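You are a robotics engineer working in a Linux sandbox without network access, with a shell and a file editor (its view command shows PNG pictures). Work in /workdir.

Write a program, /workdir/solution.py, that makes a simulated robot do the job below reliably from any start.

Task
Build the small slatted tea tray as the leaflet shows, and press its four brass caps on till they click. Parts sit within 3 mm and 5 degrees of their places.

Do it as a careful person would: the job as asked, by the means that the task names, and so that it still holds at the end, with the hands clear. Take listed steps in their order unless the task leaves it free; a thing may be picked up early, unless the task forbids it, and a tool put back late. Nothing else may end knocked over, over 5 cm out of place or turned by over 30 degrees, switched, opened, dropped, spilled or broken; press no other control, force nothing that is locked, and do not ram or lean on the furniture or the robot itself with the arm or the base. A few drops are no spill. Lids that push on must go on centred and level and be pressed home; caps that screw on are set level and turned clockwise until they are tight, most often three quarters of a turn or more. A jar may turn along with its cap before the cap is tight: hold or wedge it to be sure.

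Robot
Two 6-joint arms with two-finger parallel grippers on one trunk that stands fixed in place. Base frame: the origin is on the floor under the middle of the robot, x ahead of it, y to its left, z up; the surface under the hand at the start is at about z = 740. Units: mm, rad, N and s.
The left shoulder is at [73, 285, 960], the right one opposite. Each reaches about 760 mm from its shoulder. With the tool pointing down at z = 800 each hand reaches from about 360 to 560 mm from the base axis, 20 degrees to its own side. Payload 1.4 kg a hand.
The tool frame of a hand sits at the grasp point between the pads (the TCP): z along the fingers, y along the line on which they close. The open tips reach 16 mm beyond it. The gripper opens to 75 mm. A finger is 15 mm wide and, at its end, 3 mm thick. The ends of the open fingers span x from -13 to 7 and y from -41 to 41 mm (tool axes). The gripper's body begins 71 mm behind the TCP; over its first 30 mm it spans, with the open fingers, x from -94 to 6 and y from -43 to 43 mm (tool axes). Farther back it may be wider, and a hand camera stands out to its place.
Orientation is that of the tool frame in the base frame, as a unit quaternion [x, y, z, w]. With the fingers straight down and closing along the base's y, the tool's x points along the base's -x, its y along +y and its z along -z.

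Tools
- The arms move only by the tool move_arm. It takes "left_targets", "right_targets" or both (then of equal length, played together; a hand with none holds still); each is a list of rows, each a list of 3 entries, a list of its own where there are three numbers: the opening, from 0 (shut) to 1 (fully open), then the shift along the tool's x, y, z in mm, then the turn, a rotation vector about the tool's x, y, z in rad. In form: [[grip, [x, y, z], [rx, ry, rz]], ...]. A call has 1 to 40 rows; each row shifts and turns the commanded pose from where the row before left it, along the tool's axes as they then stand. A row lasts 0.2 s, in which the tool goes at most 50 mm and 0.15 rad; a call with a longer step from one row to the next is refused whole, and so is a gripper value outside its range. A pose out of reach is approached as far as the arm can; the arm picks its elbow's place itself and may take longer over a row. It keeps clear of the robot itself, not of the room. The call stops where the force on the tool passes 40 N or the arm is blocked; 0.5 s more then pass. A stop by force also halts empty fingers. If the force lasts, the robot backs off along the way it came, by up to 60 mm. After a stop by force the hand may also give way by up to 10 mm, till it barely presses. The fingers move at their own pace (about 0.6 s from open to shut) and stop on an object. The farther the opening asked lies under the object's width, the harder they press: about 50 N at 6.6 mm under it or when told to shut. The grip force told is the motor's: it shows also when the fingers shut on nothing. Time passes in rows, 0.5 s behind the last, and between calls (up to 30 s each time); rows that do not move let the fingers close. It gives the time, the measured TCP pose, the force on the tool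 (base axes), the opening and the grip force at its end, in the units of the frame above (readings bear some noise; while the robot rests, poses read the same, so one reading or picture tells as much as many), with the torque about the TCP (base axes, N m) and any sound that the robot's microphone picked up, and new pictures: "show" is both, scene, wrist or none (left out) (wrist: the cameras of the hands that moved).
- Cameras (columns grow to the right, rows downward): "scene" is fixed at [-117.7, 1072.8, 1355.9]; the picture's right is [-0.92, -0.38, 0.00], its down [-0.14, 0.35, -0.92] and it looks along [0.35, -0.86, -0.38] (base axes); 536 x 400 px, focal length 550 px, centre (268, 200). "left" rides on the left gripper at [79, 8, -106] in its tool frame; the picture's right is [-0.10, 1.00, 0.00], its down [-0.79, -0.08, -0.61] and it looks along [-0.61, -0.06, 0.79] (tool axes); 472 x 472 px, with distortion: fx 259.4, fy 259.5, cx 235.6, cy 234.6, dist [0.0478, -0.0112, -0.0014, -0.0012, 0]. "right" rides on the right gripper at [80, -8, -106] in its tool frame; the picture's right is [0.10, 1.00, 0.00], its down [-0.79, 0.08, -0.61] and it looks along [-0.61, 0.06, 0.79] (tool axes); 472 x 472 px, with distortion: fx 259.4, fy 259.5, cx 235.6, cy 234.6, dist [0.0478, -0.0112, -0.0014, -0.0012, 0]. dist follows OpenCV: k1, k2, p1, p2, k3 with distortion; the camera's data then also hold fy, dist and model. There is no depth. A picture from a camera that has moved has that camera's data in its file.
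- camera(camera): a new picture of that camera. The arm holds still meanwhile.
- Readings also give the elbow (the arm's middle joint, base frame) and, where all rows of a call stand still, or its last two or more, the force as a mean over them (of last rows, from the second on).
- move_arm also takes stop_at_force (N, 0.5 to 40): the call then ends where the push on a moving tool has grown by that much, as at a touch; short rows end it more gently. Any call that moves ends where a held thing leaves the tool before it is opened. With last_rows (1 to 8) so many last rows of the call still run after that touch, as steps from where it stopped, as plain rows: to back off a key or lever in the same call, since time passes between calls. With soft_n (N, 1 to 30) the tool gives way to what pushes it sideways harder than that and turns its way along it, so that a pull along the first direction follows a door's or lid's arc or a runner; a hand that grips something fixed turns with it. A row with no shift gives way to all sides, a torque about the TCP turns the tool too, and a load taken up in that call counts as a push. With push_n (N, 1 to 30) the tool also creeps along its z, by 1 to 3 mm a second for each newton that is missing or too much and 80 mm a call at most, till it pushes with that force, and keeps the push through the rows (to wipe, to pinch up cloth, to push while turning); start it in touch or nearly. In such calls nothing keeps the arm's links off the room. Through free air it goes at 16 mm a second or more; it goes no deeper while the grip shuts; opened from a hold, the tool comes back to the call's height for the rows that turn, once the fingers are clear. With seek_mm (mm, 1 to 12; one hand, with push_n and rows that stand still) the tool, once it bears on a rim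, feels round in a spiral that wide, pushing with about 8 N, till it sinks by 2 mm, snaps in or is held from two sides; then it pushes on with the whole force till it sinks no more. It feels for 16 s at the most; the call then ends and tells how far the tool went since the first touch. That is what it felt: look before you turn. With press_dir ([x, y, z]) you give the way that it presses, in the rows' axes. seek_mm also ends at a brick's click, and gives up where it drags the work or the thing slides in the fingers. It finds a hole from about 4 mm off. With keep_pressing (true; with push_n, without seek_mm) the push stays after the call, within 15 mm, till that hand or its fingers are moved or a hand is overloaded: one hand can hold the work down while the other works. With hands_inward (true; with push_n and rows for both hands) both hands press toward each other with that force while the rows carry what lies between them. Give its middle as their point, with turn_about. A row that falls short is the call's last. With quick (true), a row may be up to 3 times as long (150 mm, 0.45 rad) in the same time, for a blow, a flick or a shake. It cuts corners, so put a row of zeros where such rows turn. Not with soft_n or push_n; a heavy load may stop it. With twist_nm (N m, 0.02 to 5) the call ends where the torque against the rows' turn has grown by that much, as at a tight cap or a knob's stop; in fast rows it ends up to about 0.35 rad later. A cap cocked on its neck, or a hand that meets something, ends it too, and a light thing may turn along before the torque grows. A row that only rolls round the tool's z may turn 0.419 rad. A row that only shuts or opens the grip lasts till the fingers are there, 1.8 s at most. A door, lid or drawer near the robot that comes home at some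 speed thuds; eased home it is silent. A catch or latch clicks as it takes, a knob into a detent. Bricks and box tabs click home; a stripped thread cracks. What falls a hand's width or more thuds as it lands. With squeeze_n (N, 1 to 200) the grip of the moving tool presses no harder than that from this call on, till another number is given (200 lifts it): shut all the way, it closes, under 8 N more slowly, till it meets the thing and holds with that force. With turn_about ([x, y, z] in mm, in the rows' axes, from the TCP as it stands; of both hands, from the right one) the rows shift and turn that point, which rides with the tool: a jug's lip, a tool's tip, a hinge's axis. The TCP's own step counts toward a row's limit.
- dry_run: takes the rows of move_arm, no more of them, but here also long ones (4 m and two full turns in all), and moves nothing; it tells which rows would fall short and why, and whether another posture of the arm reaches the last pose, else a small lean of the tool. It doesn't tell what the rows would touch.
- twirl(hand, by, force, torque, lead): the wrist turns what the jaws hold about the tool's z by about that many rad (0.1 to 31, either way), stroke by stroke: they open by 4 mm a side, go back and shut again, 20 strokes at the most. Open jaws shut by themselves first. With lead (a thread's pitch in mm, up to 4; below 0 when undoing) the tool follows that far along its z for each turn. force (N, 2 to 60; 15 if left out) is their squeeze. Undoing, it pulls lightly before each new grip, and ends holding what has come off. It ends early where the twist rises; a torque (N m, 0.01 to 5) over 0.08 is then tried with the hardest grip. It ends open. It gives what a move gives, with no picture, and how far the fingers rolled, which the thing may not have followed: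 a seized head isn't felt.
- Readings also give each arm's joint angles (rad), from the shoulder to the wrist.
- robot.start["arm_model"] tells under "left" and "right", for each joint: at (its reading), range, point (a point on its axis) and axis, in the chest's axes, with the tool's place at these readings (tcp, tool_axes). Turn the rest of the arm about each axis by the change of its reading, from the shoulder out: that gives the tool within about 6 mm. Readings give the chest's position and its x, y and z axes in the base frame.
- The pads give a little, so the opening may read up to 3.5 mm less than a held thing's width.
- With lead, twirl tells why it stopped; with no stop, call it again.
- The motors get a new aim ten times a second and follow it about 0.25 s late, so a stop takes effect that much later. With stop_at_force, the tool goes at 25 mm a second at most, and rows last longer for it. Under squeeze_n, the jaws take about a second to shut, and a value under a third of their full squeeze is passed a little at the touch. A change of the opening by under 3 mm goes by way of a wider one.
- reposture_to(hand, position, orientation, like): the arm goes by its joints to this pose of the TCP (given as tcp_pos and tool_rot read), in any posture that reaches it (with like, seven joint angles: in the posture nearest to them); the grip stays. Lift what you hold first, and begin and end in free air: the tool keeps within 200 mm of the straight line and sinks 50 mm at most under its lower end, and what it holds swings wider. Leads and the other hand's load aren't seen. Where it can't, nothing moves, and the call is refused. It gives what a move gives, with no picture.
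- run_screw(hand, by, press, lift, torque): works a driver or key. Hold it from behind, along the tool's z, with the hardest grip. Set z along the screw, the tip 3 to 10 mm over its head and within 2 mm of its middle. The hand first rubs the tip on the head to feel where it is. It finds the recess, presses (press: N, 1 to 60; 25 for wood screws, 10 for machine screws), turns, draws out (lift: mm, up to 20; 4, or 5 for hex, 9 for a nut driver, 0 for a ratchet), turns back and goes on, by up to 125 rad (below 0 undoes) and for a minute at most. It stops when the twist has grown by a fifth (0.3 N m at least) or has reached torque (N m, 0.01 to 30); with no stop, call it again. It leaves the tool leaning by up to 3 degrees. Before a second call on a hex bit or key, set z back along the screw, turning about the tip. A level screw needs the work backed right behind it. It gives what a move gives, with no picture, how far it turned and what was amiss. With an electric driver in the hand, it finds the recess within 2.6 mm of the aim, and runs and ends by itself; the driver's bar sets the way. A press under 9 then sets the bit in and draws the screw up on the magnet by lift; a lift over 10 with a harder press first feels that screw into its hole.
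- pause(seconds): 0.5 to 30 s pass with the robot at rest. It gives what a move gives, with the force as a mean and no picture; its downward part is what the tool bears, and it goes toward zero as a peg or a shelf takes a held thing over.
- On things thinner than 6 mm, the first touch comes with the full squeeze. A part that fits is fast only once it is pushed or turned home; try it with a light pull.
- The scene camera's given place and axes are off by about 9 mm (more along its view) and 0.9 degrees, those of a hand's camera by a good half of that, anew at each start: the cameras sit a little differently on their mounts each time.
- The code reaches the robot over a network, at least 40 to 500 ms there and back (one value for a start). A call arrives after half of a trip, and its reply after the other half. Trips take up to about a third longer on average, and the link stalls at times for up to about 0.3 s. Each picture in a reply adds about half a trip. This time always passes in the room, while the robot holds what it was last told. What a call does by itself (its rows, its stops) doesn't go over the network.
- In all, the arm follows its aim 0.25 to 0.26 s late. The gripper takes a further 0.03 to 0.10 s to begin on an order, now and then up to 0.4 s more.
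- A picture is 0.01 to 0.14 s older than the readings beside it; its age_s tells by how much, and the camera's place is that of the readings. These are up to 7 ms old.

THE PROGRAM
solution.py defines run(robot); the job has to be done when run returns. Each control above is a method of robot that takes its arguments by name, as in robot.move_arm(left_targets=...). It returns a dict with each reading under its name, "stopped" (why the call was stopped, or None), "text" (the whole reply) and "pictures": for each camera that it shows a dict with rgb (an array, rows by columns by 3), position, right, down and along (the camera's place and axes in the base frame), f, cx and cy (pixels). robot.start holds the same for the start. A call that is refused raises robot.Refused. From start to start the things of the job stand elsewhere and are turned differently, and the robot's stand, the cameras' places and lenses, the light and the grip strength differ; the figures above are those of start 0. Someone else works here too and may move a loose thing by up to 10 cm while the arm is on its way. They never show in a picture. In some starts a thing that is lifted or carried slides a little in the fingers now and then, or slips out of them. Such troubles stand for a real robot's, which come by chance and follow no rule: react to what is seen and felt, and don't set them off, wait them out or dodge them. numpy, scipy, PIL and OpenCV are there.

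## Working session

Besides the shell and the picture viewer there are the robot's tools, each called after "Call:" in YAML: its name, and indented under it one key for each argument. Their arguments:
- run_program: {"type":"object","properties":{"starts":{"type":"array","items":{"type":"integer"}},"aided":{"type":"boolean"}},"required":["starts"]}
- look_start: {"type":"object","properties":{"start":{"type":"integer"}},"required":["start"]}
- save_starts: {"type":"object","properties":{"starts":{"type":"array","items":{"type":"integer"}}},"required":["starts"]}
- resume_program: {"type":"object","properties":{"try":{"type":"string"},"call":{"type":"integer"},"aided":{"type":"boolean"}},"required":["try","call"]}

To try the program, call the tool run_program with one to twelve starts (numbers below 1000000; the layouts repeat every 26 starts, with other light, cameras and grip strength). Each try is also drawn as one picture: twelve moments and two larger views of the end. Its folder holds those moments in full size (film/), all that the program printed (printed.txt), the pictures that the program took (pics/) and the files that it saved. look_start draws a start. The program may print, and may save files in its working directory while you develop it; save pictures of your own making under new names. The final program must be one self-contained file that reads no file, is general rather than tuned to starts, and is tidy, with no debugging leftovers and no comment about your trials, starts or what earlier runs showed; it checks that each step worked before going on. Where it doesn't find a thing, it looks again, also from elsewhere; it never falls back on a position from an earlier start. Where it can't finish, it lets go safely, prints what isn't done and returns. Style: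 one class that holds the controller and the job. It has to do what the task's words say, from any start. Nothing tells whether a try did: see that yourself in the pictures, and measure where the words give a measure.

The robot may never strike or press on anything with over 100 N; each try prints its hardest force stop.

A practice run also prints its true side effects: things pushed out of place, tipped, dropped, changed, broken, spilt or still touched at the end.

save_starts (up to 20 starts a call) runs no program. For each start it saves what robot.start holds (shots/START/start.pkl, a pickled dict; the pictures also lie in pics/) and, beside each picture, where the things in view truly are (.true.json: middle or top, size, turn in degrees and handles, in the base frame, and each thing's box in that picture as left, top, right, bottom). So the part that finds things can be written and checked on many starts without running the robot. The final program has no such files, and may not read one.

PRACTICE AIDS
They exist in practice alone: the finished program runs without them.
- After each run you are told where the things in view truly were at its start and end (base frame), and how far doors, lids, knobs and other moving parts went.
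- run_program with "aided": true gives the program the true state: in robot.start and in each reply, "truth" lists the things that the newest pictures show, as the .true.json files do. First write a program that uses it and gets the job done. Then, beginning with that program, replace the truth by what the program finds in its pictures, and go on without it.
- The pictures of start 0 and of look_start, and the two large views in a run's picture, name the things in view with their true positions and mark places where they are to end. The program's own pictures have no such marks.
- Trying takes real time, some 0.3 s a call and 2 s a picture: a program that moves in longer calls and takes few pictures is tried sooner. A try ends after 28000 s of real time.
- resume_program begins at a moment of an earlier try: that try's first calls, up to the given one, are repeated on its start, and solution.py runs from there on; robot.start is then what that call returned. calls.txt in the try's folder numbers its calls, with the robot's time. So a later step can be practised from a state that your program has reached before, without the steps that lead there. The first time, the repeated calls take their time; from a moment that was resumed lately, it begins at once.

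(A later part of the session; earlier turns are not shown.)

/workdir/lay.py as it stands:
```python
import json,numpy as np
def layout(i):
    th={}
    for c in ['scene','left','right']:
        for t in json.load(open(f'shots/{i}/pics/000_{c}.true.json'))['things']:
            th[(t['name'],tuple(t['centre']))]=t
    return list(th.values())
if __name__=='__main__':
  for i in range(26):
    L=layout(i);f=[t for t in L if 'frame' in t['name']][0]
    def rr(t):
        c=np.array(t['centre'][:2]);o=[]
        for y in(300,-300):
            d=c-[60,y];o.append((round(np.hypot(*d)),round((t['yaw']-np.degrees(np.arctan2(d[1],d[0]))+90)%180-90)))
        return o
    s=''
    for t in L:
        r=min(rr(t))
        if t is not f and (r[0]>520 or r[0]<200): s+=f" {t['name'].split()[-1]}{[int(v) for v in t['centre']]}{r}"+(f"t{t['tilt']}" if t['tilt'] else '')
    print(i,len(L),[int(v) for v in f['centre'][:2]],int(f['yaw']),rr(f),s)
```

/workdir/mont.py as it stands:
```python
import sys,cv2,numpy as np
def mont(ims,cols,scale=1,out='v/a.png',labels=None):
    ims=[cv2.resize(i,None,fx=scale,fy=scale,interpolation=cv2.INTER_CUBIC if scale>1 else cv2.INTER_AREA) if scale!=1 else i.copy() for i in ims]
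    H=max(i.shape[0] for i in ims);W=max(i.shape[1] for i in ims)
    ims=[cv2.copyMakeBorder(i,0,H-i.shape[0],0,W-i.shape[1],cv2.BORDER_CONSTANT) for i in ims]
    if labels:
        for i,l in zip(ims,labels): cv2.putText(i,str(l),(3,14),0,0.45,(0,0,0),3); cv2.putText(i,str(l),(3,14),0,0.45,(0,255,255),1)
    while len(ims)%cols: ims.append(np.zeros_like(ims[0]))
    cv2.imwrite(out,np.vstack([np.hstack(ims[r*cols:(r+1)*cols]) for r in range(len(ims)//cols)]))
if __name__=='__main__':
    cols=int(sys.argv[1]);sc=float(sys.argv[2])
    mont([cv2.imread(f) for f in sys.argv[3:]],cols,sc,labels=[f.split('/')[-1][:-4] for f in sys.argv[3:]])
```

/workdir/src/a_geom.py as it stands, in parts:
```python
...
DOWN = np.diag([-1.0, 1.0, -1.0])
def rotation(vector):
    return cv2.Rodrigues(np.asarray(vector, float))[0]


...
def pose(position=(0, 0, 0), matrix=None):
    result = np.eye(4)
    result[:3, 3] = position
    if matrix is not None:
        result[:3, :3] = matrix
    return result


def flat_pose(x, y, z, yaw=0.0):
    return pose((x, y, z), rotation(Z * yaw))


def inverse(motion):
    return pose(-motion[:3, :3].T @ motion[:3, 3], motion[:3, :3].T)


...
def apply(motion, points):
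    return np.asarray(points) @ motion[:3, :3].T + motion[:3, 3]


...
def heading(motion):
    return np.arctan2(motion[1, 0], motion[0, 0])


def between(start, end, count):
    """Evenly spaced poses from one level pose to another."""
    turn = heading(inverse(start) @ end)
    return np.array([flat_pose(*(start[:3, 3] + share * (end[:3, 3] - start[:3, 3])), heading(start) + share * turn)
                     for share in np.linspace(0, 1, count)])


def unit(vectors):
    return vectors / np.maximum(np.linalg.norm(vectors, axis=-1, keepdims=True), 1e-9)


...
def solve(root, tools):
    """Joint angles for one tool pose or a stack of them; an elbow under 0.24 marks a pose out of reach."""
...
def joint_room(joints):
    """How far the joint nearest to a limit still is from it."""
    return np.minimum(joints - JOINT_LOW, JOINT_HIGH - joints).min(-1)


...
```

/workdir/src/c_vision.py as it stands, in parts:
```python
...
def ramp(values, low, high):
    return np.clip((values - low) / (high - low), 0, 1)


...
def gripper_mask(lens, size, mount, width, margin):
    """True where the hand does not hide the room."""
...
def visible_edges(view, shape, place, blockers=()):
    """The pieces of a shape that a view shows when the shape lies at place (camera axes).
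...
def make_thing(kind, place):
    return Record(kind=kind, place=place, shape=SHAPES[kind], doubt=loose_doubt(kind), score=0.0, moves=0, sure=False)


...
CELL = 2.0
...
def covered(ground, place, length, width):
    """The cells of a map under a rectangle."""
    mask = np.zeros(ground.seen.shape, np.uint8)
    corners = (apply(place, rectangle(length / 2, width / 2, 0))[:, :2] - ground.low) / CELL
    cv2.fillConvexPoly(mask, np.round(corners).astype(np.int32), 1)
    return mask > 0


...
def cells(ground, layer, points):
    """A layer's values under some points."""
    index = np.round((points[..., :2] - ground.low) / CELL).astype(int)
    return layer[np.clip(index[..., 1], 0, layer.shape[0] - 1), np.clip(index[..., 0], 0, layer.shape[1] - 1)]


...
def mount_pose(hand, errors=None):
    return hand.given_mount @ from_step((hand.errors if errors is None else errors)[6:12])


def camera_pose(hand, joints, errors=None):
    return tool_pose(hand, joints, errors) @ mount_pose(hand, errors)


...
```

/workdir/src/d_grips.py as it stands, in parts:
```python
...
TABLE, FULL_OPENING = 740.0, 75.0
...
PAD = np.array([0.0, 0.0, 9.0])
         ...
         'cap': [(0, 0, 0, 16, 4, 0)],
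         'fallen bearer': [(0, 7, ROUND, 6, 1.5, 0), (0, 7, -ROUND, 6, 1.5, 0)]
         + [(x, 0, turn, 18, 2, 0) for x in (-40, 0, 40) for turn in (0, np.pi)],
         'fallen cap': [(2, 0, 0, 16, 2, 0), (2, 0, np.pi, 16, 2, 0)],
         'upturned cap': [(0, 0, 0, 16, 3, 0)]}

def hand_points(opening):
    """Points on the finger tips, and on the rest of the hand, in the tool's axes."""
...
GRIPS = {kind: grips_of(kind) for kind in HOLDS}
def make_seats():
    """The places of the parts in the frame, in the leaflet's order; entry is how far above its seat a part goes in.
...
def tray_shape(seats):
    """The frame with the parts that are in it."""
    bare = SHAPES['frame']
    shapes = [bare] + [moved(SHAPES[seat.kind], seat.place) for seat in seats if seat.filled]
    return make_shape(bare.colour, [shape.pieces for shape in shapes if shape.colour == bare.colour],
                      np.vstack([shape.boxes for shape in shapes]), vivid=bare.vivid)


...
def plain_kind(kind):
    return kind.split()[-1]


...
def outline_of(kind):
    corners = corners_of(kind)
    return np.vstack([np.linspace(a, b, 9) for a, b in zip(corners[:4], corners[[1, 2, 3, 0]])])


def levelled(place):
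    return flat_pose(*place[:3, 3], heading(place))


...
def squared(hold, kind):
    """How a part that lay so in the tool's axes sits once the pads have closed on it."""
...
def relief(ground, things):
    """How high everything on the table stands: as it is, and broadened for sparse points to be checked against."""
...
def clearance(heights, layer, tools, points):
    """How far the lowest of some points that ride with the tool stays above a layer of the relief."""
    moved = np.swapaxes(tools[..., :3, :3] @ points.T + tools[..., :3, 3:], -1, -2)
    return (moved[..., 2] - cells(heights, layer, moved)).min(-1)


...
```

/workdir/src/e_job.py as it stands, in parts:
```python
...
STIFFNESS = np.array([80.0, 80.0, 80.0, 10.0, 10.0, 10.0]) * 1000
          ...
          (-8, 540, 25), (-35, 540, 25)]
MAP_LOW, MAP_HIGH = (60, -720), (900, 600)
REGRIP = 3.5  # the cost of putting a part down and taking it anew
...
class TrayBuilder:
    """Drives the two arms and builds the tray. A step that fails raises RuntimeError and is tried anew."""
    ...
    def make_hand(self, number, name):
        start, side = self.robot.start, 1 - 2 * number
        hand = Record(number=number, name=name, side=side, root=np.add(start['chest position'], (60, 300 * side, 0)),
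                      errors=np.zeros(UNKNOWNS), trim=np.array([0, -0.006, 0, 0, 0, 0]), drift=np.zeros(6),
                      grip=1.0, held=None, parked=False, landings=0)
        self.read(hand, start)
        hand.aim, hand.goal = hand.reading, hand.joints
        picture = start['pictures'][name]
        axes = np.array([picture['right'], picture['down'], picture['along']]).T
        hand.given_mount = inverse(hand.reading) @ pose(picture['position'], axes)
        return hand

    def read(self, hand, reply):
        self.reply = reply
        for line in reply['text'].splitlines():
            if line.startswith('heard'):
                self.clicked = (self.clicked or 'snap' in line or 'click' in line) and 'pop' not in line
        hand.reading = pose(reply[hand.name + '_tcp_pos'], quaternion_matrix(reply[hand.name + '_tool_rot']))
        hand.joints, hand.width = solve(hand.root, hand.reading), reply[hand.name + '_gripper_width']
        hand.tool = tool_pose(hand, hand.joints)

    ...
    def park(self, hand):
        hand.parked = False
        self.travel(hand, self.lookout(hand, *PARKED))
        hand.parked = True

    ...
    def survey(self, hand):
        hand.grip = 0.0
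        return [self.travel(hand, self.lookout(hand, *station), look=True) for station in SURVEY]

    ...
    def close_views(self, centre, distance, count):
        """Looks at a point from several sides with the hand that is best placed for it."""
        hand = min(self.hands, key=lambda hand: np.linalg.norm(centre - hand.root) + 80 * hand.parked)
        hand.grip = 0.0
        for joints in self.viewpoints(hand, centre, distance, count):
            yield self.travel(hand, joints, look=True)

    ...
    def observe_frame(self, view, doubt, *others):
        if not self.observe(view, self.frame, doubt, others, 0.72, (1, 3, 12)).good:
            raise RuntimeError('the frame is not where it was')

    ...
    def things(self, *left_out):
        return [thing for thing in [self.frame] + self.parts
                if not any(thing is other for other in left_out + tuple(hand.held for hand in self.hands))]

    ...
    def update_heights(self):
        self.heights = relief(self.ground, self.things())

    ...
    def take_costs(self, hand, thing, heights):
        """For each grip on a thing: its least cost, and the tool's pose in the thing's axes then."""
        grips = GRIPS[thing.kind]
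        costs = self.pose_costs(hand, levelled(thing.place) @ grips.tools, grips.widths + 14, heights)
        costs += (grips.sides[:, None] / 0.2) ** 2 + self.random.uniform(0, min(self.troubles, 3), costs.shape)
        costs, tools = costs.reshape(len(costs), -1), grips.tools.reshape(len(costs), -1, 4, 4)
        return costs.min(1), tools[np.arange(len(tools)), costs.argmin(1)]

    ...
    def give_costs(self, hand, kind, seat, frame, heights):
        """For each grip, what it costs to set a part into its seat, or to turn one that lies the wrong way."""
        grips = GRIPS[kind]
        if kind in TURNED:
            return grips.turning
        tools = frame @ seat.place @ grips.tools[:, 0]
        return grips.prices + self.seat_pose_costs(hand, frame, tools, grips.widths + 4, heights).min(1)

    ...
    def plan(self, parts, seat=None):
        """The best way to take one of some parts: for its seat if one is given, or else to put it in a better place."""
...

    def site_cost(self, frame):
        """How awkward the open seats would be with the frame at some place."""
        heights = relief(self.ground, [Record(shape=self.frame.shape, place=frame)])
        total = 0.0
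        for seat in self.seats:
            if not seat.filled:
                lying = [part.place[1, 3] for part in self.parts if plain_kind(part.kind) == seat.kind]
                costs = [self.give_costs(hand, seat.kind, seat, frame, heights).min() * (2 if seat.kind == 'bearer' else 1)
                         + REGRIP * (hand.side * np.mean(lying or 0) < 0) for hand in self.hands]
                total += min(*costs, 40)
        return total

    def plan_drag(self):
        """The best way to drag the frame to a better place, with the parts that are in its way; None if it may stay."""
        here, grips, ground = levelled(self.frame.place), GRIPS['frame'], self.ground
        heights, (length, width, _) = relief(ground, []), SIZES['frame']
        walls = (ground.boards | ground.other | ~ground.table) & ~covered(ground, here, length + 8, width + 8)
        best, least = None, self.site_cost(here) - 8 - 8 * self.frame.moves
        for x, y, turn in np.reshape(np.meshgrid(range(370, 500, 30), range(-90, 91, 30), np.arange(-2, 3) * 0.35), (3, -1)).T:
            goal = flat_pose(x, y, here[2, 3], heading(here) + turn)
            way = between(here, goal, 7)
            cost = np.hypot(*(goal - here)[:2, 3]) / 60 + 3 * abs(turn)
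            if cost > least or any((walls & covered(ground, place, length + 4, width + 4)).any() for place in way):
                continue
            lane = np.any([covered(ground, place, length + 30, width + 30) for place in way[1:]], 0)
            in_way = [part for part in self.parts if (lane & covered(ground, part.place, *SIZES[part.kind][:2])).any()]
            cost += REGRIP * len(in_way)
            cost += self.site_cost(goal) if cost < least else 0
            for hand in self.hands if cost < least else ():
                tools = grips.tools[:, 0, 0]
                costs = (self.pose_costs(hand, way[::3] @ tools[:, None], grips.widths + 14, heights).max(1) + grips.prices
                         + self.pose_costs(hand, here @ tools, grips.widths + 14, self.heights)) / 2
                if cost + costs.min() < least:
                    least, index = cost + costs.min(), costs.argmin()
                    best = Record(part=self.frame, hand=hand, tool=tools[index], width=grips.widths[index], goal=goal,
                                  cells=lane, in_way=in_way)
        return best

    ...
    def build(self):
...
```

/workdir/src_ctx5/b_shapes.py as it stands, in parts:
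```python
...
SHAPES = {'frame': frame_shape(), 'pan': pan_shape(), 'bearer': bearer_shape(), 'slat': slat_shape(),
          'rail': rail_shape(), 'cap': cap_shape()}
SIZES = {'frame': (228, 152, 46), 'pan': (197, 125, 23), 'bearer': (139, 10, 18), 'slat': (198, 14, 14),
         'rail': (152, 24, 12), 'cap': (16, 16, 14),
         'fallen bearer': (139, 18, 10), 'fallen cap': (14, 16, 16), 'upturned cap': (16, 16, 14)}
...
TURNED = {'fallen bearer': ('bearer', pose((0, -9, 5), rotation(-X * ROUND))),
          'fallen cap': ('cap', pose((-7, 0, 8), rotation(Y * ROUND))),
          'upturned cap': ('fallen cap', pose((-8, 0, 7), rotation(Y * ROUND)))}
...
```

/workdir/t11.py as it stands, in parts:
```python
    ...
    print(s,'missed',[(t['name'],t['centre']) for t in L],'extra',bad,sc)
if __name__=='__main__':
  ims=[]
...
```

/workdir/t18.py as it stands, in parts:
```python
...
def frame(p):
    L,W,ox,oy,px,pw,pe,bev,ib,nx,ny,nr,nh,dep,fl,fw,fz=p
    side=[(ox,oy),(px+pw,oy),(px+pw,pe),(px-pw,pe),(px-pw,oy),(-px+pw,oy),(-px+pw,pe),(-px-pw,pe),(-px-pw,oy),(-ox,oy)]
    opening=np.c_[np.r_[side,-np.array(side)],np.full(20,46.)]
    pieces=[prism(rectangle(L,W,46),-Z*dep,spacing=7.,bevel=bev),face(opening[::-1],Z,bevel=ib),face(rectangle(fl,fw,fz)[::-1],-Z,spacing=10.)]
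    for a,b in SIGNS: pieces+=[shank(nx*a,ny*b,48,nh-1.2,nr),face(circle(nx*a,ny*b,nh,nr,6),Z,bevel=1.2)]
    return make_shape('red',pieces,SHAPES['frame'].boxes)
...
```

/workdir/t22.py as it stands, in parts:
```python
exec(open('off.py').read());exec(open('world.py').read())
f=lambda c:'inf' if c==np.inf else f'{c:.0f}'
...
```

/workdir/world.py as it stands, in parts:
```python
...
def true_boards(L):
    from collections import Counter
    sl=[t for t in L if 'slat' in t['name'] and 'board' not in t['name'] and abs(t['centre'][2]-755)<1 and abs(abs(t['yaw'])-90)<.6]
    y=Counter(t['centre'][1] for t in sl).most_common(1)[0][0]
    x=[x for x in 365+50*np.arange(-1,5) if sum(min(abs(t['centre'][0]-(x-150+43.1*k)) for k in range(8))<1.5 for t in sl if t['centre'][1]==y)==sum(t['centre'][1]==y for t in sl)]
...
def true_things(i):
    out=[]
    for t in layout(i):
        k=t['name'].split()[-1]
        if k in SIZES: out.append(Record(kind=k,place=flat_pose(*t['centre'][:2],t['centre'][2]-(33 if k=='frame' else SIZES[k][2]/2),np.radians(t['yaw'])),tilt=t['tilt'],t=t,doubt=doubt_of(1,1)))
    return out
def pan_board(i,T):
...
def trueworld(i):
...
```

View /workdir/v/a.png

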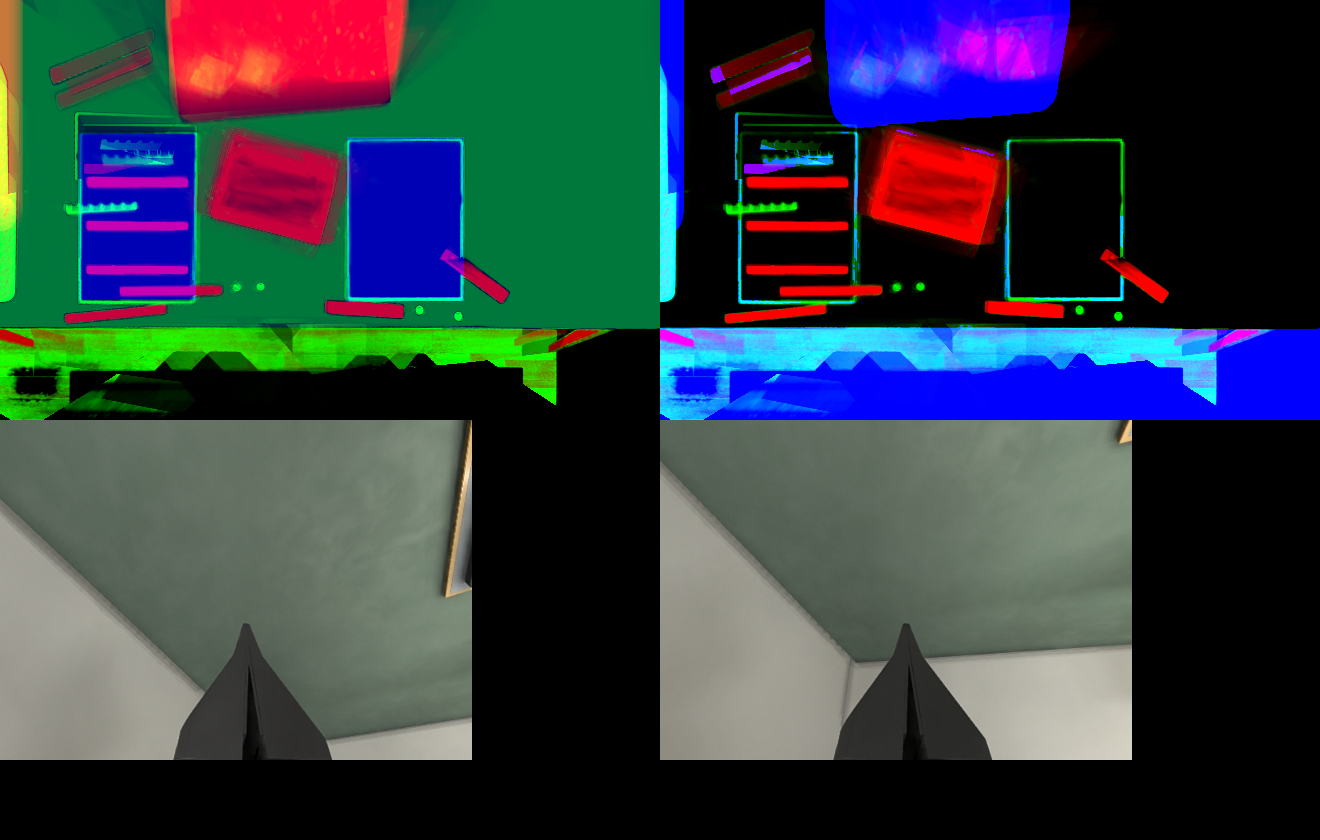

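```bash
cd /workdir && sed -i 's/MAP_LOW, MAP_HIGH = (60, -720), (900, 600)/MAP_LOW, MAP_HIGH = (60, -720), (900, 720)/' src/e_job.py && cat > mock.py <<'E'
exec(open('off.py').read());exec(open('world.py').read())
from scipy.spatial.transform import Rotation as Rot
import traceback
FRICTION=FRICTION*0;STIFFNESS=STIFFNESS*1e3
LENS=Record(fx=259.4,fy=259.5,cx=235.6,cy=234.6,dist=np.array([0.0478,-0.0112,-0.0014,-0.0012,0]))
def mount(n):
    s=1-2*n;r=unit(np.array([-.1*s,1,0]));a=unit(np.array([-.61,-.06*s,.79]));r=unit(r-a*(r@a));return pose((79.5,8*s,-106),np.array([r,np.cross(a,r),a]).T)
def surface(g,p): return TABLE+8*cells(g,g.boards,p)
class Fake:
    class Refused(Exception): pass
    def __init__(s,i):
        w=trueworld(i);s.g=w.ground;s.t=0;s.ev=[];s.calls=0
        s.frame=make_thing('frame',w.frame.place);s.parts=[]
        for p in w.parts:
            k=p.kind
            if k=='cap' and p.tilt>45: k='upturned cap' if p.tilt>135 else 'fallen cap'
            s.parts.append(make_thing(k,p.place))
        s.seats=make_seats()
        s.T={'left':pose((274,-13,973),DOWN),'right':pose((280,-277,971),DOWN)};s.w={'left':75.,'right':75.};s.held={'left':None,'right':None};s.heard=''
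        s.start=s.reply();s.start['chest position']=[0,0,959.9];s.worst=(99,'');s.H=None
    def reply(s):
        r=dict(text=s.heard,stopped=None,time_s=s.t,pictures={});s.heard=''
        for n,h in enumerate(s.T):
            r[h+'_tcp_pos']=s.T[h][:3,3].copy();r[h+'_tool_rot']=Rot.from_matrix(s.T[h][:3,:3]).as_quat();r[h+'_gripper_width']=s.w[h]
            c=s.T[h]@mount(n);r['pictures'][h]=dict(position=c[:3,3],right=c[:3,0],down=c[:3,1],along=c[:3,2])
        return r
    def all(s): return [s.frame]+s.parts
    def move_arm(s,show=None,**k):
        (key,rows),=k.items();h=key.split('_')[0];s.calls+=1;s.t+=.7+.2*len(rows);root=np.array([60,300 if h=='left' else -300,959.9])
        for g,d,r in rows:
            s.T[h]=T=s.T[h]@pose(d,rotation(r));o=g*75
            if joint_room(solve(root,T))<-.012: s.ev.append('LIMIT')
            if s.held[h] is None:
                if o<1 and s.w[h]>1:
                    pad=apply(T,PAD)
                    for t in s.all():
                        q=apply(inverse(t.place),pad);L=np.array(SIZES[t.kind])
                        if (abs(q[:2])<L[:2]/2+3).all() and -2<q[2]<L[2]+6:
                            hold=inverse(T)@t.place;ax=abs(hold[1,:2]).argmax()
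                            s.w[h]={'frame':(14,12),'pan':(50,12),'fallen bearer':(6,18)}.get(t.kind,(16,L[1]))[ax]-1.5
                            s.held[h]=t;t.hold=hold if t is s.frame else squared(hold,t.kind);s.H=None;break
                if s.held[h] is None: s.w[h]=o
            elif o>s.w[h]:
                t=s.held[h];s.held[h]=None;s.w[h]=o;s.H=None;s.settle(t)
            t=s.held[h]
            if t is not None:
                t.place=T@t.hold
                if t.kind=='cap' and s.seat_of(t) and not getattr(t,'snapped',0): s.heard='heard: snap';t.snapped=1
            if s.H is None: s.H=relief(s.g,[x for x in s.all() if x is not t])
            tips,rest=hand_points(s.w[h]);c=clearance(s.H,s.H.fine,T,rest)
            if c<s.worst[0]: s.worst=(round(float(c)),s.what)
            if t is not None and t is not s.frame:
                c=clearance(s.H,s.H.fine,t.place,outline_of(t.kind))
                if c<-5 and np.linalg.norm((t.place-s.frame.place)[:2,3])>125 and 'SCRAPE'+s.what not in s.ev: s.ev.append('SCRAPE'+s.what)
        return s.reply()
    def seat_of(s,t):
        for seat in s.seats:
            if seat.kind==t.kind and np.linalg.norm((s.frame.place@seat.place-t.place)[:3,3])<3.5: return seat
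    def settle(s,t):
        seat=s.seat_of(t)
        if seat:
            seat.filled=True;s.parts=[p for p in s.parts if p is not t];s.frame.shape=tray_shape(s.seats);return
        if t is not s.frame:
            if t.kind in TURNED and t.place[2,2]<.7: t.kind,q=TURNED[t.kind];t.shape=SHAPES[t.kind];t.place=t.place@q
            if t.place[2,2]<.9: s.ev.append('TILT')
        t.place=levelled(t.place);z=surface(s.g,t.place[:3,3])
        if abs(z-t.place[2,3])>5: s.ev.append(f'DROP{t.place[2,3]-z:.0f}')
        t.place[2,3]=z
        if t is s.frame and (covered(s.g,t.place,228,152)&s.g.boards).sum()>20: s.ev.append('ONBOARD')
class Mock(TrayBuilder):
    def view(s,hand):
        v=Record(hand=hand,lens=LENS,joints=hand.joints,width=hand.width,camera=camera_pose(hand,hand.joints));v.free=gripper_mask(LENS,(472,472),mount_pose(hand),v.width,3);return v
    def calibrate(s):
        for h in s.hands: h.trim*=0
        for h in s.hands: s.park(h)
        s.frame=make_thing('frame',s.robot.frame.place)
    def look_round(s):
        for h in sorted(s.hands,key=lambda h:h.parked): s.survey(h)
        s.frame.place=s.robot.frame.place
    def take_stock(s,v):
        s.ground=s.robot.g;s.ground.blocked=~s.ground.table;s.parts=[make_thing(plain_kind(p.kind),p.place) for p in s.robot.parts];s.update_heights()
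    def identify(s,part):
        n=len(list(s.close_views(apply(part.place,Z*7),93,4)))
        t=min(s.robot.parts,key=lambda t:np.linalg.norm((t.place-part.place)[:3,3]));part.kind,part.shape,part.place,part.sure=t.kind,t.shape,t.place,True
        if n<4: s.robot.ev.append('NOVIEW')
    def observe(s,view,thing,doubt,others,needed,widenings=None):
        R=s.robot;mid=lambda t:apply(t.place,Z*SIZES[t.kind][2]/2)
        C=[t for t in R.all()+[make_thing(x.kind,R.frame.place@x.place) for x in R.seats if x.filled] if plain_kind(t.kind)==plain_kind(thing.kind)]
        t=min(C,key=lambda t:np.linalg.norm(mid(t)-mid(thing)));good=np.linalg.norm(mid(t)-mid(thing))<12
        e=visible_edges(view,thing.shape,inverse(view.camera)@thing.place,[(inverse(thing.place)@o.place,o.shape.boxes) for o in others]);n=e.weight@e.outline
        if n<(4 if 'cap' in thing.kind else 45 if thing is s.frame else 15): R.ev.append(f'BLIND:{thing.kind}{n:.0f}')
        if good and t.kind==thing.kind and len(GRIPS[t.kind].turns)<3: thing.place=min(t.place@GRIPS[t.kind].turns,key=lambda p:abs(p-thing.place)[:3,:3].sum())
        return Record(good=good,merit=float(good))
    def pick(s,plan):
        A=plan.tool[:3,:3];side=abs(np.degrees(np.arcsin(A[2,1])));s.robot.what=plan.part.kind[0]+plan.hand.name[0].upper()+(f'{plan.costs.min():.0f}' if plan.costs.min()>5 else '')+('' if plan.direct else '>')+('T' if plan.part.kind in TURNED else '')+(f's{side:.0f}' if side>20 else '')
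        s.robot.ev.append(s.robot.what);return super().pick(plan)
    def drag(s,plan):
        s.robot.what='drag';s.robot.ev.append(f'DRAG{plan.hand.name[0].upper()}{plan.goal[:2,3].astype(int).tolist()}{np.degrees(heading(inverse(s.frame.place)@plan.goal)):.0f}'.replace(' ',''));super().drag(plan)
if __name__=='__main__':
  for i in map(int,sys.argv[1:]) if len(sys.argv)>1 else range(26):
    t0=time.time();R=Fake(i);R.what='';j=Mock(R);out=[];print=lambda *a:out.append(' '.join(map(str,a)))
    try: j.build()
    except Exception: out.append(traceback.format_exc()[-500:])
    del print;print(i,f'{R.t:.0f}s {R.calls}c {time.time()-t0:.0f}cpu',R.worst,*R.ev,'|',*[o for o in out if 'built' not in o][:3],flush=True)
E
export OMP_NUM_THREADS=1 OPENBLAS_NUM_THREADS=1; (python3 mock.py $(seq 0 12) > m_a.txt 2>&1 &) ; python3 mock.py $(seq 13 25) > m_b.txt 2>&1; sleep 5; cat m_a.txt m_b.txt | cut -c1-420
```

```text
Traceback (most recent call last):
  File "/workdir/mock.py", line 101, in <module>
    t0=time.time();R=Fake(i);R.what='';j=Mock(R);out=[];print=lambda *a:out.append(' '.join(map(str,a)))
                     ~~~~^^^
  File "/workdir/mock.py", line 12, in __init__
    w=trueworld(i);s.g=w.ground;s.t=0;s.ev=[];s.calls=0
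  File "<string>", line 35, in trueworld
  File "<string>", line 378, in update_heights
  File "<string>", line 177, in relief
AttributeError: 'types.SimpleNamespace' object has no attribute 'shape'
Traceback (most recent call last):
  File "/workdir/mock.py", line 101, in <module>
    t0=time.time();R=Fake(i);R.what='';j=Mock(R);out=[];print=lambda *a:out.append(' '.join(map(str,a)))
                     ~~~~^^^
  File "/workdir/mock.py", line 12, in __init__
    w=trueworld(i);s.g=w.ground;s.t=0;s.ev=[];s.calls=0
  File "<string>", line 35, in trueworld
  File "<string>", line 378, in update_heights
  File "<string>", line 177, in relief
AttributeError: 'types.SimpleNamespace' object has no attribute 'shape'
```

```bash
cd /workdir && sed -i "s/out.append(Record(kind=k,place/out.append(Record(kind=k,shape=SHAPES[k],place/" world.py && cat > allmock.sh <<'E'
cd /workdir; export OMP_NUM_THREADS=1 OPENBLAS_NUM_THREADS=1
python3 mock.py $(seq 0 2 25) > m_a.txt 2>&1 & python3 mock.py $(seq 1 2 25) > m_b.txt 2>&1; wait; cat m_a.txt m_b.txt | sort -n | cut -c1-420
E
timeout 200 python3 mock.py 8 17 | cut -c1-900
```

```text
8 616s 269c 6cpu (19, 'pR') pR BLIND:frame39 bL bL sL sL sL sL sL sL rR rR cR cR cR cR BLIND:cap0 BLIND:cap2 |
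17 763s 343c 14cpu (6, 'bL11>s24') cL> sL> sL> cL> DRAGL[370,0]0 pR BLIND:frame32 bL9s32 bL11>s24 SCRAPEbL11>s24 bL sL sL sL sL sL sL rR rR cR cL cL cR11s32 |
```

```bash
cd /workdir && time bash allmock.sh
```

```text
0 602s 271c 6cpu (18, 'sL') pR BLIND:frame36 bR bL sR sR sR sR sL sL rR rR cR cR cR cR BLIND:cap0 |
1 720s 308c 10cpu (5, 'bL13s32') cL> cR> DRAGL[460,0]20 pR BLIND:frame32 bL bL13s32 sL sL sL sL sL sL rR rR cR cL cR cR BLIND:cap0 |
2 618s 273c 6cpu (18, 'pR') pR BLIND:frame36 bL bL sL sL sL sL sL sL rR rR cR cL cL cR BLIND:cap0 |
3 642s 284c 6cpu (13, 'sR') pR BLIND:frame39 bL> bR bL7s24 sR sR sR sR sR sR rR rR cR cR cR cR |
4 687s 297c 7cpu (13, 'pR') cL> DRAGR[400,0]0 pR BLIND:frame28 BLIND:frame36 bL bL sL sL sL sL sL sL rR rR cL cL cR SCRAPEcR cR BLIND:cap0 BLIND:cap0 |
5 724s 275c 4cpu (19, 'pR') pR BLIND:frame39 bL bL sL sL sL sL sL | Setback: no slat is in sight Setback: no slat is in sight Setback: no slat is in sight
6 1024s 391c 7cpu (17, 'sR') pR BLIND:frame38 bL bL sR sL sL sL sL sL rL rR cL cR cR | Setback: no cap is in sight Setback: no cap is in sight Setback: no cap is in sight
7 655s 286c 7cpu (7, 'sL26s48') pR BLIND:frame37 bL bL sL sL sL sL sL sL26s48 SCRAPEsL26s48 sL rR rL cR cL cR cL BLIND:cap0 |
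8 616s 269c 5cpu (19, 'pR') pR BLIND:frame39 bL bL sL sL sL sL sL sL rR rR cR cR cR cR BLIND:cap0 BLIND:cap2 |
9 602s 272c 5cpu (17, 'cR') pR BLIND:frame2 bL bL sR sL sL sL sL sL rR rR cR cR cR cR BLIND:cap0 |
10 629s 273c 7cpu (19, 'pR') pR BLIND:frame37 bL bL sL sR sR sR sL sL rR rR cR cL cR cR |
11 666s 295c 6cpu (13, 'sR') pR BLIND:frame39 bL> bR bL12> bR sR sR sR sR sR sR rR rR cR cR cR SCRAPEcR cR BLIND:cap1 BLIND:cap0 |
12 621s 271c 6cpu (5, 'rR') pR BLIND:frame38 bL bL sL sR sL sL sL sR rR rR SCRAPErR cR cR cR cR BLIND:cap0 BLIND:cap0 |
13 631s 273c 6cpu (18, 'pR') pR BLIND:frame37 bL bL sL sL sL sL sL sL rL rR cL cR cL cR SCRAPEcR BLIND:cap0 |
14 683s 294c 9cpu (18, 'pR') sL> DRAGL[370,30]-20 pR BLIND:frame37 bL bL sL sL sL sL sL sL rR rR cL cR cR cR BLIND:cap0 BLIND:cap0 BLIND:cap3 |
15 700s 318c 10cpu (17, 'pR') cL> cR> cR> DRAGR[370,-90]0 pR BLIND:frame2 bL bL sL sL sL sL sL sL rR rR cR cL cR cR |
16 650s 280c 6cpu (15, 'pR') DRAGL[370,0]-0 pR bLs24 bL8s32 sL sL sL sL sL sL rR rR cR cR cR cR BLIND:cap2 BLIND:cap0 |
17 763s 343c 14cpu (6, 'bL11>s24') cL> sL> sL> cL> DRAGL[370,0]0 pR BLIND:frame32 bL9s32 bL11>s24 SCRAPEbL11>s24 bL sL sL sL sL sL sL rR rR cR cL cL cR11s32 |
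18 697s 310c 7cpu (8, 'fRT') rL> DRAGR[400,-30]0 pR BLIND:frame39 bL bL sL sL sL sL sL sL rL rR cL cR cR fRT cR BLIND:cap0 |
19 644s 273c 6cpu (16, 'sL') pR BLIND:frame36 bL bL sL sL sL sL sL sL rR rR cR cL cR cR SCRAPEcR BLIND:cap0 |
20 676s 296c 8cpu (14, 'cL') DRAGL[430,60]-0 pR BLIND:frame34 bL bL sL sL sL sL sL sL10s32 rR rR> rL cR cL cL cR BLIND:cap0 |
21 642s 272c 6cpu (12, 'bL10s24') pR BLIND:frame39 bL bL10s24 sR sR sL sL sL sL rR rR cR cR cR cR |
22 611s 272c 6cpu (16, 'sL') pR BLIND:frame2 bL bL sL sL sL sL sL sL rR rR cR cL cR cR BLIND:cap0 |
23 532s 179c 4cpu (16, 'pR') pR BLIND:frame32 bL | Setback: no hand can take a bearer to its seat Setback: no hand can take a bearer to its seat Setback: no hand can take a bearer to its seat
24 840s 351c 8cpu (-1, 'fRT') pR BLIND:frame36 bL bL sL sR sL sL sL sL rR rL cR SCRAPEcR uRT fRT cL fRT cR fR5>T fRT cR BLIND:cap0 |
25 621s 272c 6cpu (16, 'sL') pR BLIND:frame37 bR bL sR sR sR sR sR sL rR rR cR cR cR cR SCRAPEcR BLIND:cap0 |
real	1m30.561s
user	2m51.660s
sys	0m0.997s
```

```bash
cd /workdir && python3 - <<'E'
s=open('src/e_job.py').read()
old=s[s.index("    def site_cost("):s.index("    def plan_drag(")]
new='''    def site_cost(self, frame, in_way=()):
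        """How awkward the open seats, and the parts that are not in its way, would be with the frame at some place."""
        heights = relief(self.ground, [Record(shape=self.frame.shape, place=frame)])
        total = 0.0
        for part in self.parts:
            if not any(part is other for other in in_way):
                total += min(self.take_costs(self.hands[int(part.place[1, 3] < 0)], part, heights)[0].min(), 40)
        for seat in self.seats:
            if not seat.filled:
                lying = [part.place[1, 3] for part in self.parts if plain_kind(part.kind) == seat.kind]
                costs = [self.give_costs(hand, seat.kind, seat, frame, heights).min() * (2 if seat.kind == 'bearer' else 1)
                         + REGRIP * (hand.side * np.mean(lying or 0) < 0) for hand in self.hands]
                total += min(*costs, 40)
        return total

'''
s=s.replace(old,new).replace("self.site_cost(goal) if","self.site_cost(goal, in_way) if")
s=s.replace("""        if not self.observe(view, self.frame, doubt, others, 0.72, (1, 3, 12)).good:
            raise""","""        found = self.observe(view, self.frame, doubt, others, 0.72, (1, 3, 12))
        if not found.good and found.seen > 15:
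            raise""")
open('src/e_job.py','w').write(s)
s=open('mock.py').read()
s=s.replace("R.ev.append(f'BLIND:{thing.kind}{n:.0f}')","R.ev.append(f'BLIND:{thing.kind}{n:.0f}@{view.hand.tool[2,3]-TABLE:.0f}')").replace("(4 if 'cap' in thing.kind else 45 if","(0 if 'cap' in thing.kind else 30 if").replace("return Record(good=good,merit=float(good))","return Record(good=good,merit=float(good),seen=n)")
s=s.replace("if t is not None and t is not s.frame:","if t is not None and t is not s.frame and 'cap' not in t.kind:")
open('mock.py','w').write(s)
E
time bash allmock.sh | sed 's/sL sL sL sL sL sL/6sL/; s/ Setback.*//'
```

```text
0 606s 271c 6cpu (18, 'sL') pR bR bL sR sR sR sR sL sL rR rR cR cR cR cR |
1 717s 308c 16cpu (7, 'bL13s32') cL> cR> DRAGL[460,0]20 pR bL bL13s32 6sL rR rR cR cL cR cR |
2 618s 273c 6cpu (18, 'pR') pR bL bL 6sL rR rR cR cL cL cR |
3 635s 283c 6cpu (13, 'sR') pR bL> bR bL7s24 sR sR sR sR sR sR rR rR cR cR cR cR |
4 691s 297c 10cpu (13, 'pR') cL> DRAGR[400,0]0 pR BLIND:frame28@113 bL bL 6sL rR rR cL cL cR cR |
5 724s 275c 4cpu (19, 'pR') pR bL bL sL sL sL sL sL |
6 1025s 391c 7cpu (17, 'sR') pR bL bL sR sL sL sL sL sL rL rR cL cR cR |
7 650s 286c 8cpu (7, 'sL26s48') pR bL bL 6sL26s48 SCRAPEsL26s48 sL rR rL cR cL cR cL |
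8 615s 269c 5cpu (19, 'pR') pR bL bL 6sL rR rR cR cR cR cR |
9 601s 272c 6cpu (17, 'pR') pR BLIND:frame2@114 bL bL sR sL sL sL sL sL rR rR cR cR cR cR |
10 621s 273c 5cpu (19, 'pR') pR bL bL sL sR sR sR sL sL rR rR cR cL cR cR |
11 664s 295c 6cpu (13, 'sR') pR bL> bR bL12> bR sR sR sR sR sR sR rR rR cR cR cR cR |
12 620s 271c 6cpu (5, 'rR') pR bL bL sL sR sL sL sL sR rR rR SCRAPErR cR cR cR cR |
13 631s 273c 8cpu (18, 'pR') pR bL bL 6sL rL rR cL cR cL cR |
14 683s 294c 14cpu (18, 'pR') sL> DRAGL[370,30]-20 pR bL bL 6sL rR rR cL cR cR cR |
15 701s 318c 18cpu (17, 'pR') cL> cR> cR> DRAGR[370,-90]0 pR BLIND:frame2@114 bL bL 6sL rR rR cR cL cR cR |
16 649s 280c 10cpu (15, 'pR') DRAGL[370,0]-0 pR bLs24 bL8s32 6sL rR rR cR cR cR cR |
17 758s 343c 26cpu (6, 'bL11>s24') cL> sL> sL> cL> DRAGL[370,0]0 pR bL9s32 bL11>s24 SCRAPEbL11>s24 bL 6sL rR rR cR cL cL cR11s32 |
18 699s 310c 8cpu (8, 'fRT') rL> DRAGR[400,-30]0 pR bL bL 6sL rL rR cL cR cR fRT cR |
19 649s 273c 6cpu (16, 'sL') pR bL bL 6sL rR rR cR cL cR cR |
20 679s 296c 12cpu (14, 'cL') DRAGL[430,60]-0 pR bL bL 6sL10s32 rR rR> rL cR cL cL cR |
21 641s 272c 8cpu (12, 'bL10s24') pR bL bL10s24 sR sR sL sL sL sL rR rR cR cR cR cR |
22 607s 272c 7cpu (16, 'sL') pR BLIND:frame2@114 bL bL 6sL rR rR cR cL cR cR |
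23 532s 179c 4cpu (16, 'pR') pR bL |
24 843s 351c 10cpu (-1, 'fRT') pR bL bL sL sR sL sL sL sL rR rL cR uRT fRT cL fRT cR fR5>T fRT cR |
25 618s 271c 5cpu (16, 'sL') pR bR bL sR sR sR sR sR sL rR rR cR cR cR cR |
real	2m3.096s
user	3m43.578s
sys	0m1.030s
```

```bash
cd /workdir && cat > t27.py <<'E'
exec(open('mock.py').read().split("if __name__")[0])
R=Fake(23);R.what='';j=Mock(R);j.calibrate();j.take_stock(0)
print(true_boards(layout(23)),pan_board(23,true_things(23)),j.frame.place[:3,3])
sc=TrayBuilder.site_cost
def s2(s,f,w=()):
    c=sc(s,f,w);print(f[:2,3],round(np.degrees(heading(f))),len(w),round(c,1),end=' ; ');return c
TrayBuilder.site_cost=s2
print(j.plan_drag())
for p in j.parts:
    if p.kind=='bearer': print(p.place[:3,3],np.degrees(heading(p.place)),[j.take_costs(h,p,relief(j.ground,T))[0].min() for h in j.hands for T in([],[j.frame],j.things(p))])
E
python3 t27.py
```

```text
(np.int64(515), 220.0) (np.int64(410), -260) [533. -29. 740.]
[533. -29.] -92 0 81.3 ; None
[623. 220. 748.] -90.0 [np.float64(1.8779780493711598), np.float64(1.8779780493711598), np.float64(1.8779780493711598), np.float64(13.352624218728806), np.float64(20.846233173042304), np.float64(inf)]
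[651. -43. 740.] 91.0 [np.float64(4.604916988445807), np.float64(inf), np.float64(inf), np.float64(3.248125210870963), np.float64(inf), np.float64(inf)]
```

```bash
cd /workdir && python3 - <<'E'
s=open('src/e_job.py').read()
old=s[s.index("    def plan_drag("):s.index("            lane = np.any([covered")]
new='''    def plan_drag(self):
        """The best way to drag the frame to a better place, with the parts that are in its way; None if it may stay."""
        here, grips, ground = levelled(self.frame.place), GRIPS['frame'], self.ground
        heights, (length, width, _) = relief(ground, []), SIZES['frame']
        best, least = None, self.site_cost(here) - 8 - 8 * self.frame.moves
        for way, gap in sliding_ways(ground, here, np.random.default_rng(self.troubles)):
            goal = way[-1]
            cost = np.hypot(*(goal - here)[:2, 3]) / 60 + 3 * abs(heading(inverse(here) @ goal)) + 4 * ramp(gap, 10, 0)
'''
s=s.replace(old,new)
open('src/e_job.py','w').write(s)
s=open('src/d_grips.py').read()
s+='''

def sliding_ways(ground, start, random, count=40):
    """Some ways to slide the frame to the robot's front past the boards, each with the least gap on it."""
    length, width, _ = SIZES['frame']
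    walls = (ground.boards | ground.other | ~ground.table) & ~covered(ground, start, length + 4, width + 4)
    room, outline = cv2.distanceTransform((~walls).astype(np.uint8), cv2.DIST_L2, 3) * CELL, outline_of('frame')
    ways = []
    for x, y, turn in random.uniform((360, -90, -0.7), (490, 90, 0.7), (6000, 3)):
        goal = flat_pose(x, y, start[2, 3], heading(start) + turn)
        if len(ways) < count and cells(ground, room, apply(goal, outline)).min() > 0:
            way = between(start, goal, 7)
            ways.append((way, min(cells(ground, room, apply(place, outline)).min() for place in way[1:])))
            ways = [(way, gap) for way, gap in ways if gap > 0]
    return ways
'''
open('src/d_grips.py','w').write(s)
E
time bash allmock.sh | sed 's/sL sL sL sL sL sL/6sL/; s/ Setback.*//' | grep DRAG
```

```text
1 713s 308c 21cpu (5, 'bL13s32') cL> cR> DRAGL[450,15]19 pR bL bL13s32 6sL rR rR cR cL cR cR |
4 694s 297c 14cpu (13, 'pR') cL> DRAGR[382,13]3 pR BLIND:frame28@114 bL bL 6sL rR rR cL cR cL cR |
14 687s 294c 12cpu (18, 'pR') sL> DRAGL[384,31]-24 pR bL bL 6sL rR rR cL cR cR cR |
15 700s 318c 22cpu (17, 'pR') cL> cR> cR> DRAGR[377,-69]2 pR BLIND:frame2@114 bL bL 6sL rR rR cR cL cR cR |
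16 647s 280c 9cpu (15, 'pR') DRAGL[397,15]4 pR bLs24 bL8s32 6sL rR rR cR cR cR cR |
17 761s 342c 25cpu (6, 'bL11>s24') sL> sL> cL> cL> DRAGL[369,-4]-6 pR bL9s32 bL11>s24 SCRAPEbL11>s24 bL 6sL rR rR cR cL cL cR12s32 |
18 704s 310c 11cpu (8, 'fRT') rL> DRAGR[399,-48]12 pR bL bL 6sL rL rR cL cR cR fRT cR |
20 683s 296c 8cpu (18, 'pR') DRAGL[438,41]3 pR bL bL 6sL10s32 rR rR> rL cR cL cL cR |
23 682s 296c 12cpu (17, 'pR') cL> DRAGL[448,-18]4 pR BLIND:frame2@114 bL bR6s24 6sL rR rR cR cL cL cR |
real	2m15.398s
user	3m55.456s
sys	0m1.041s
```

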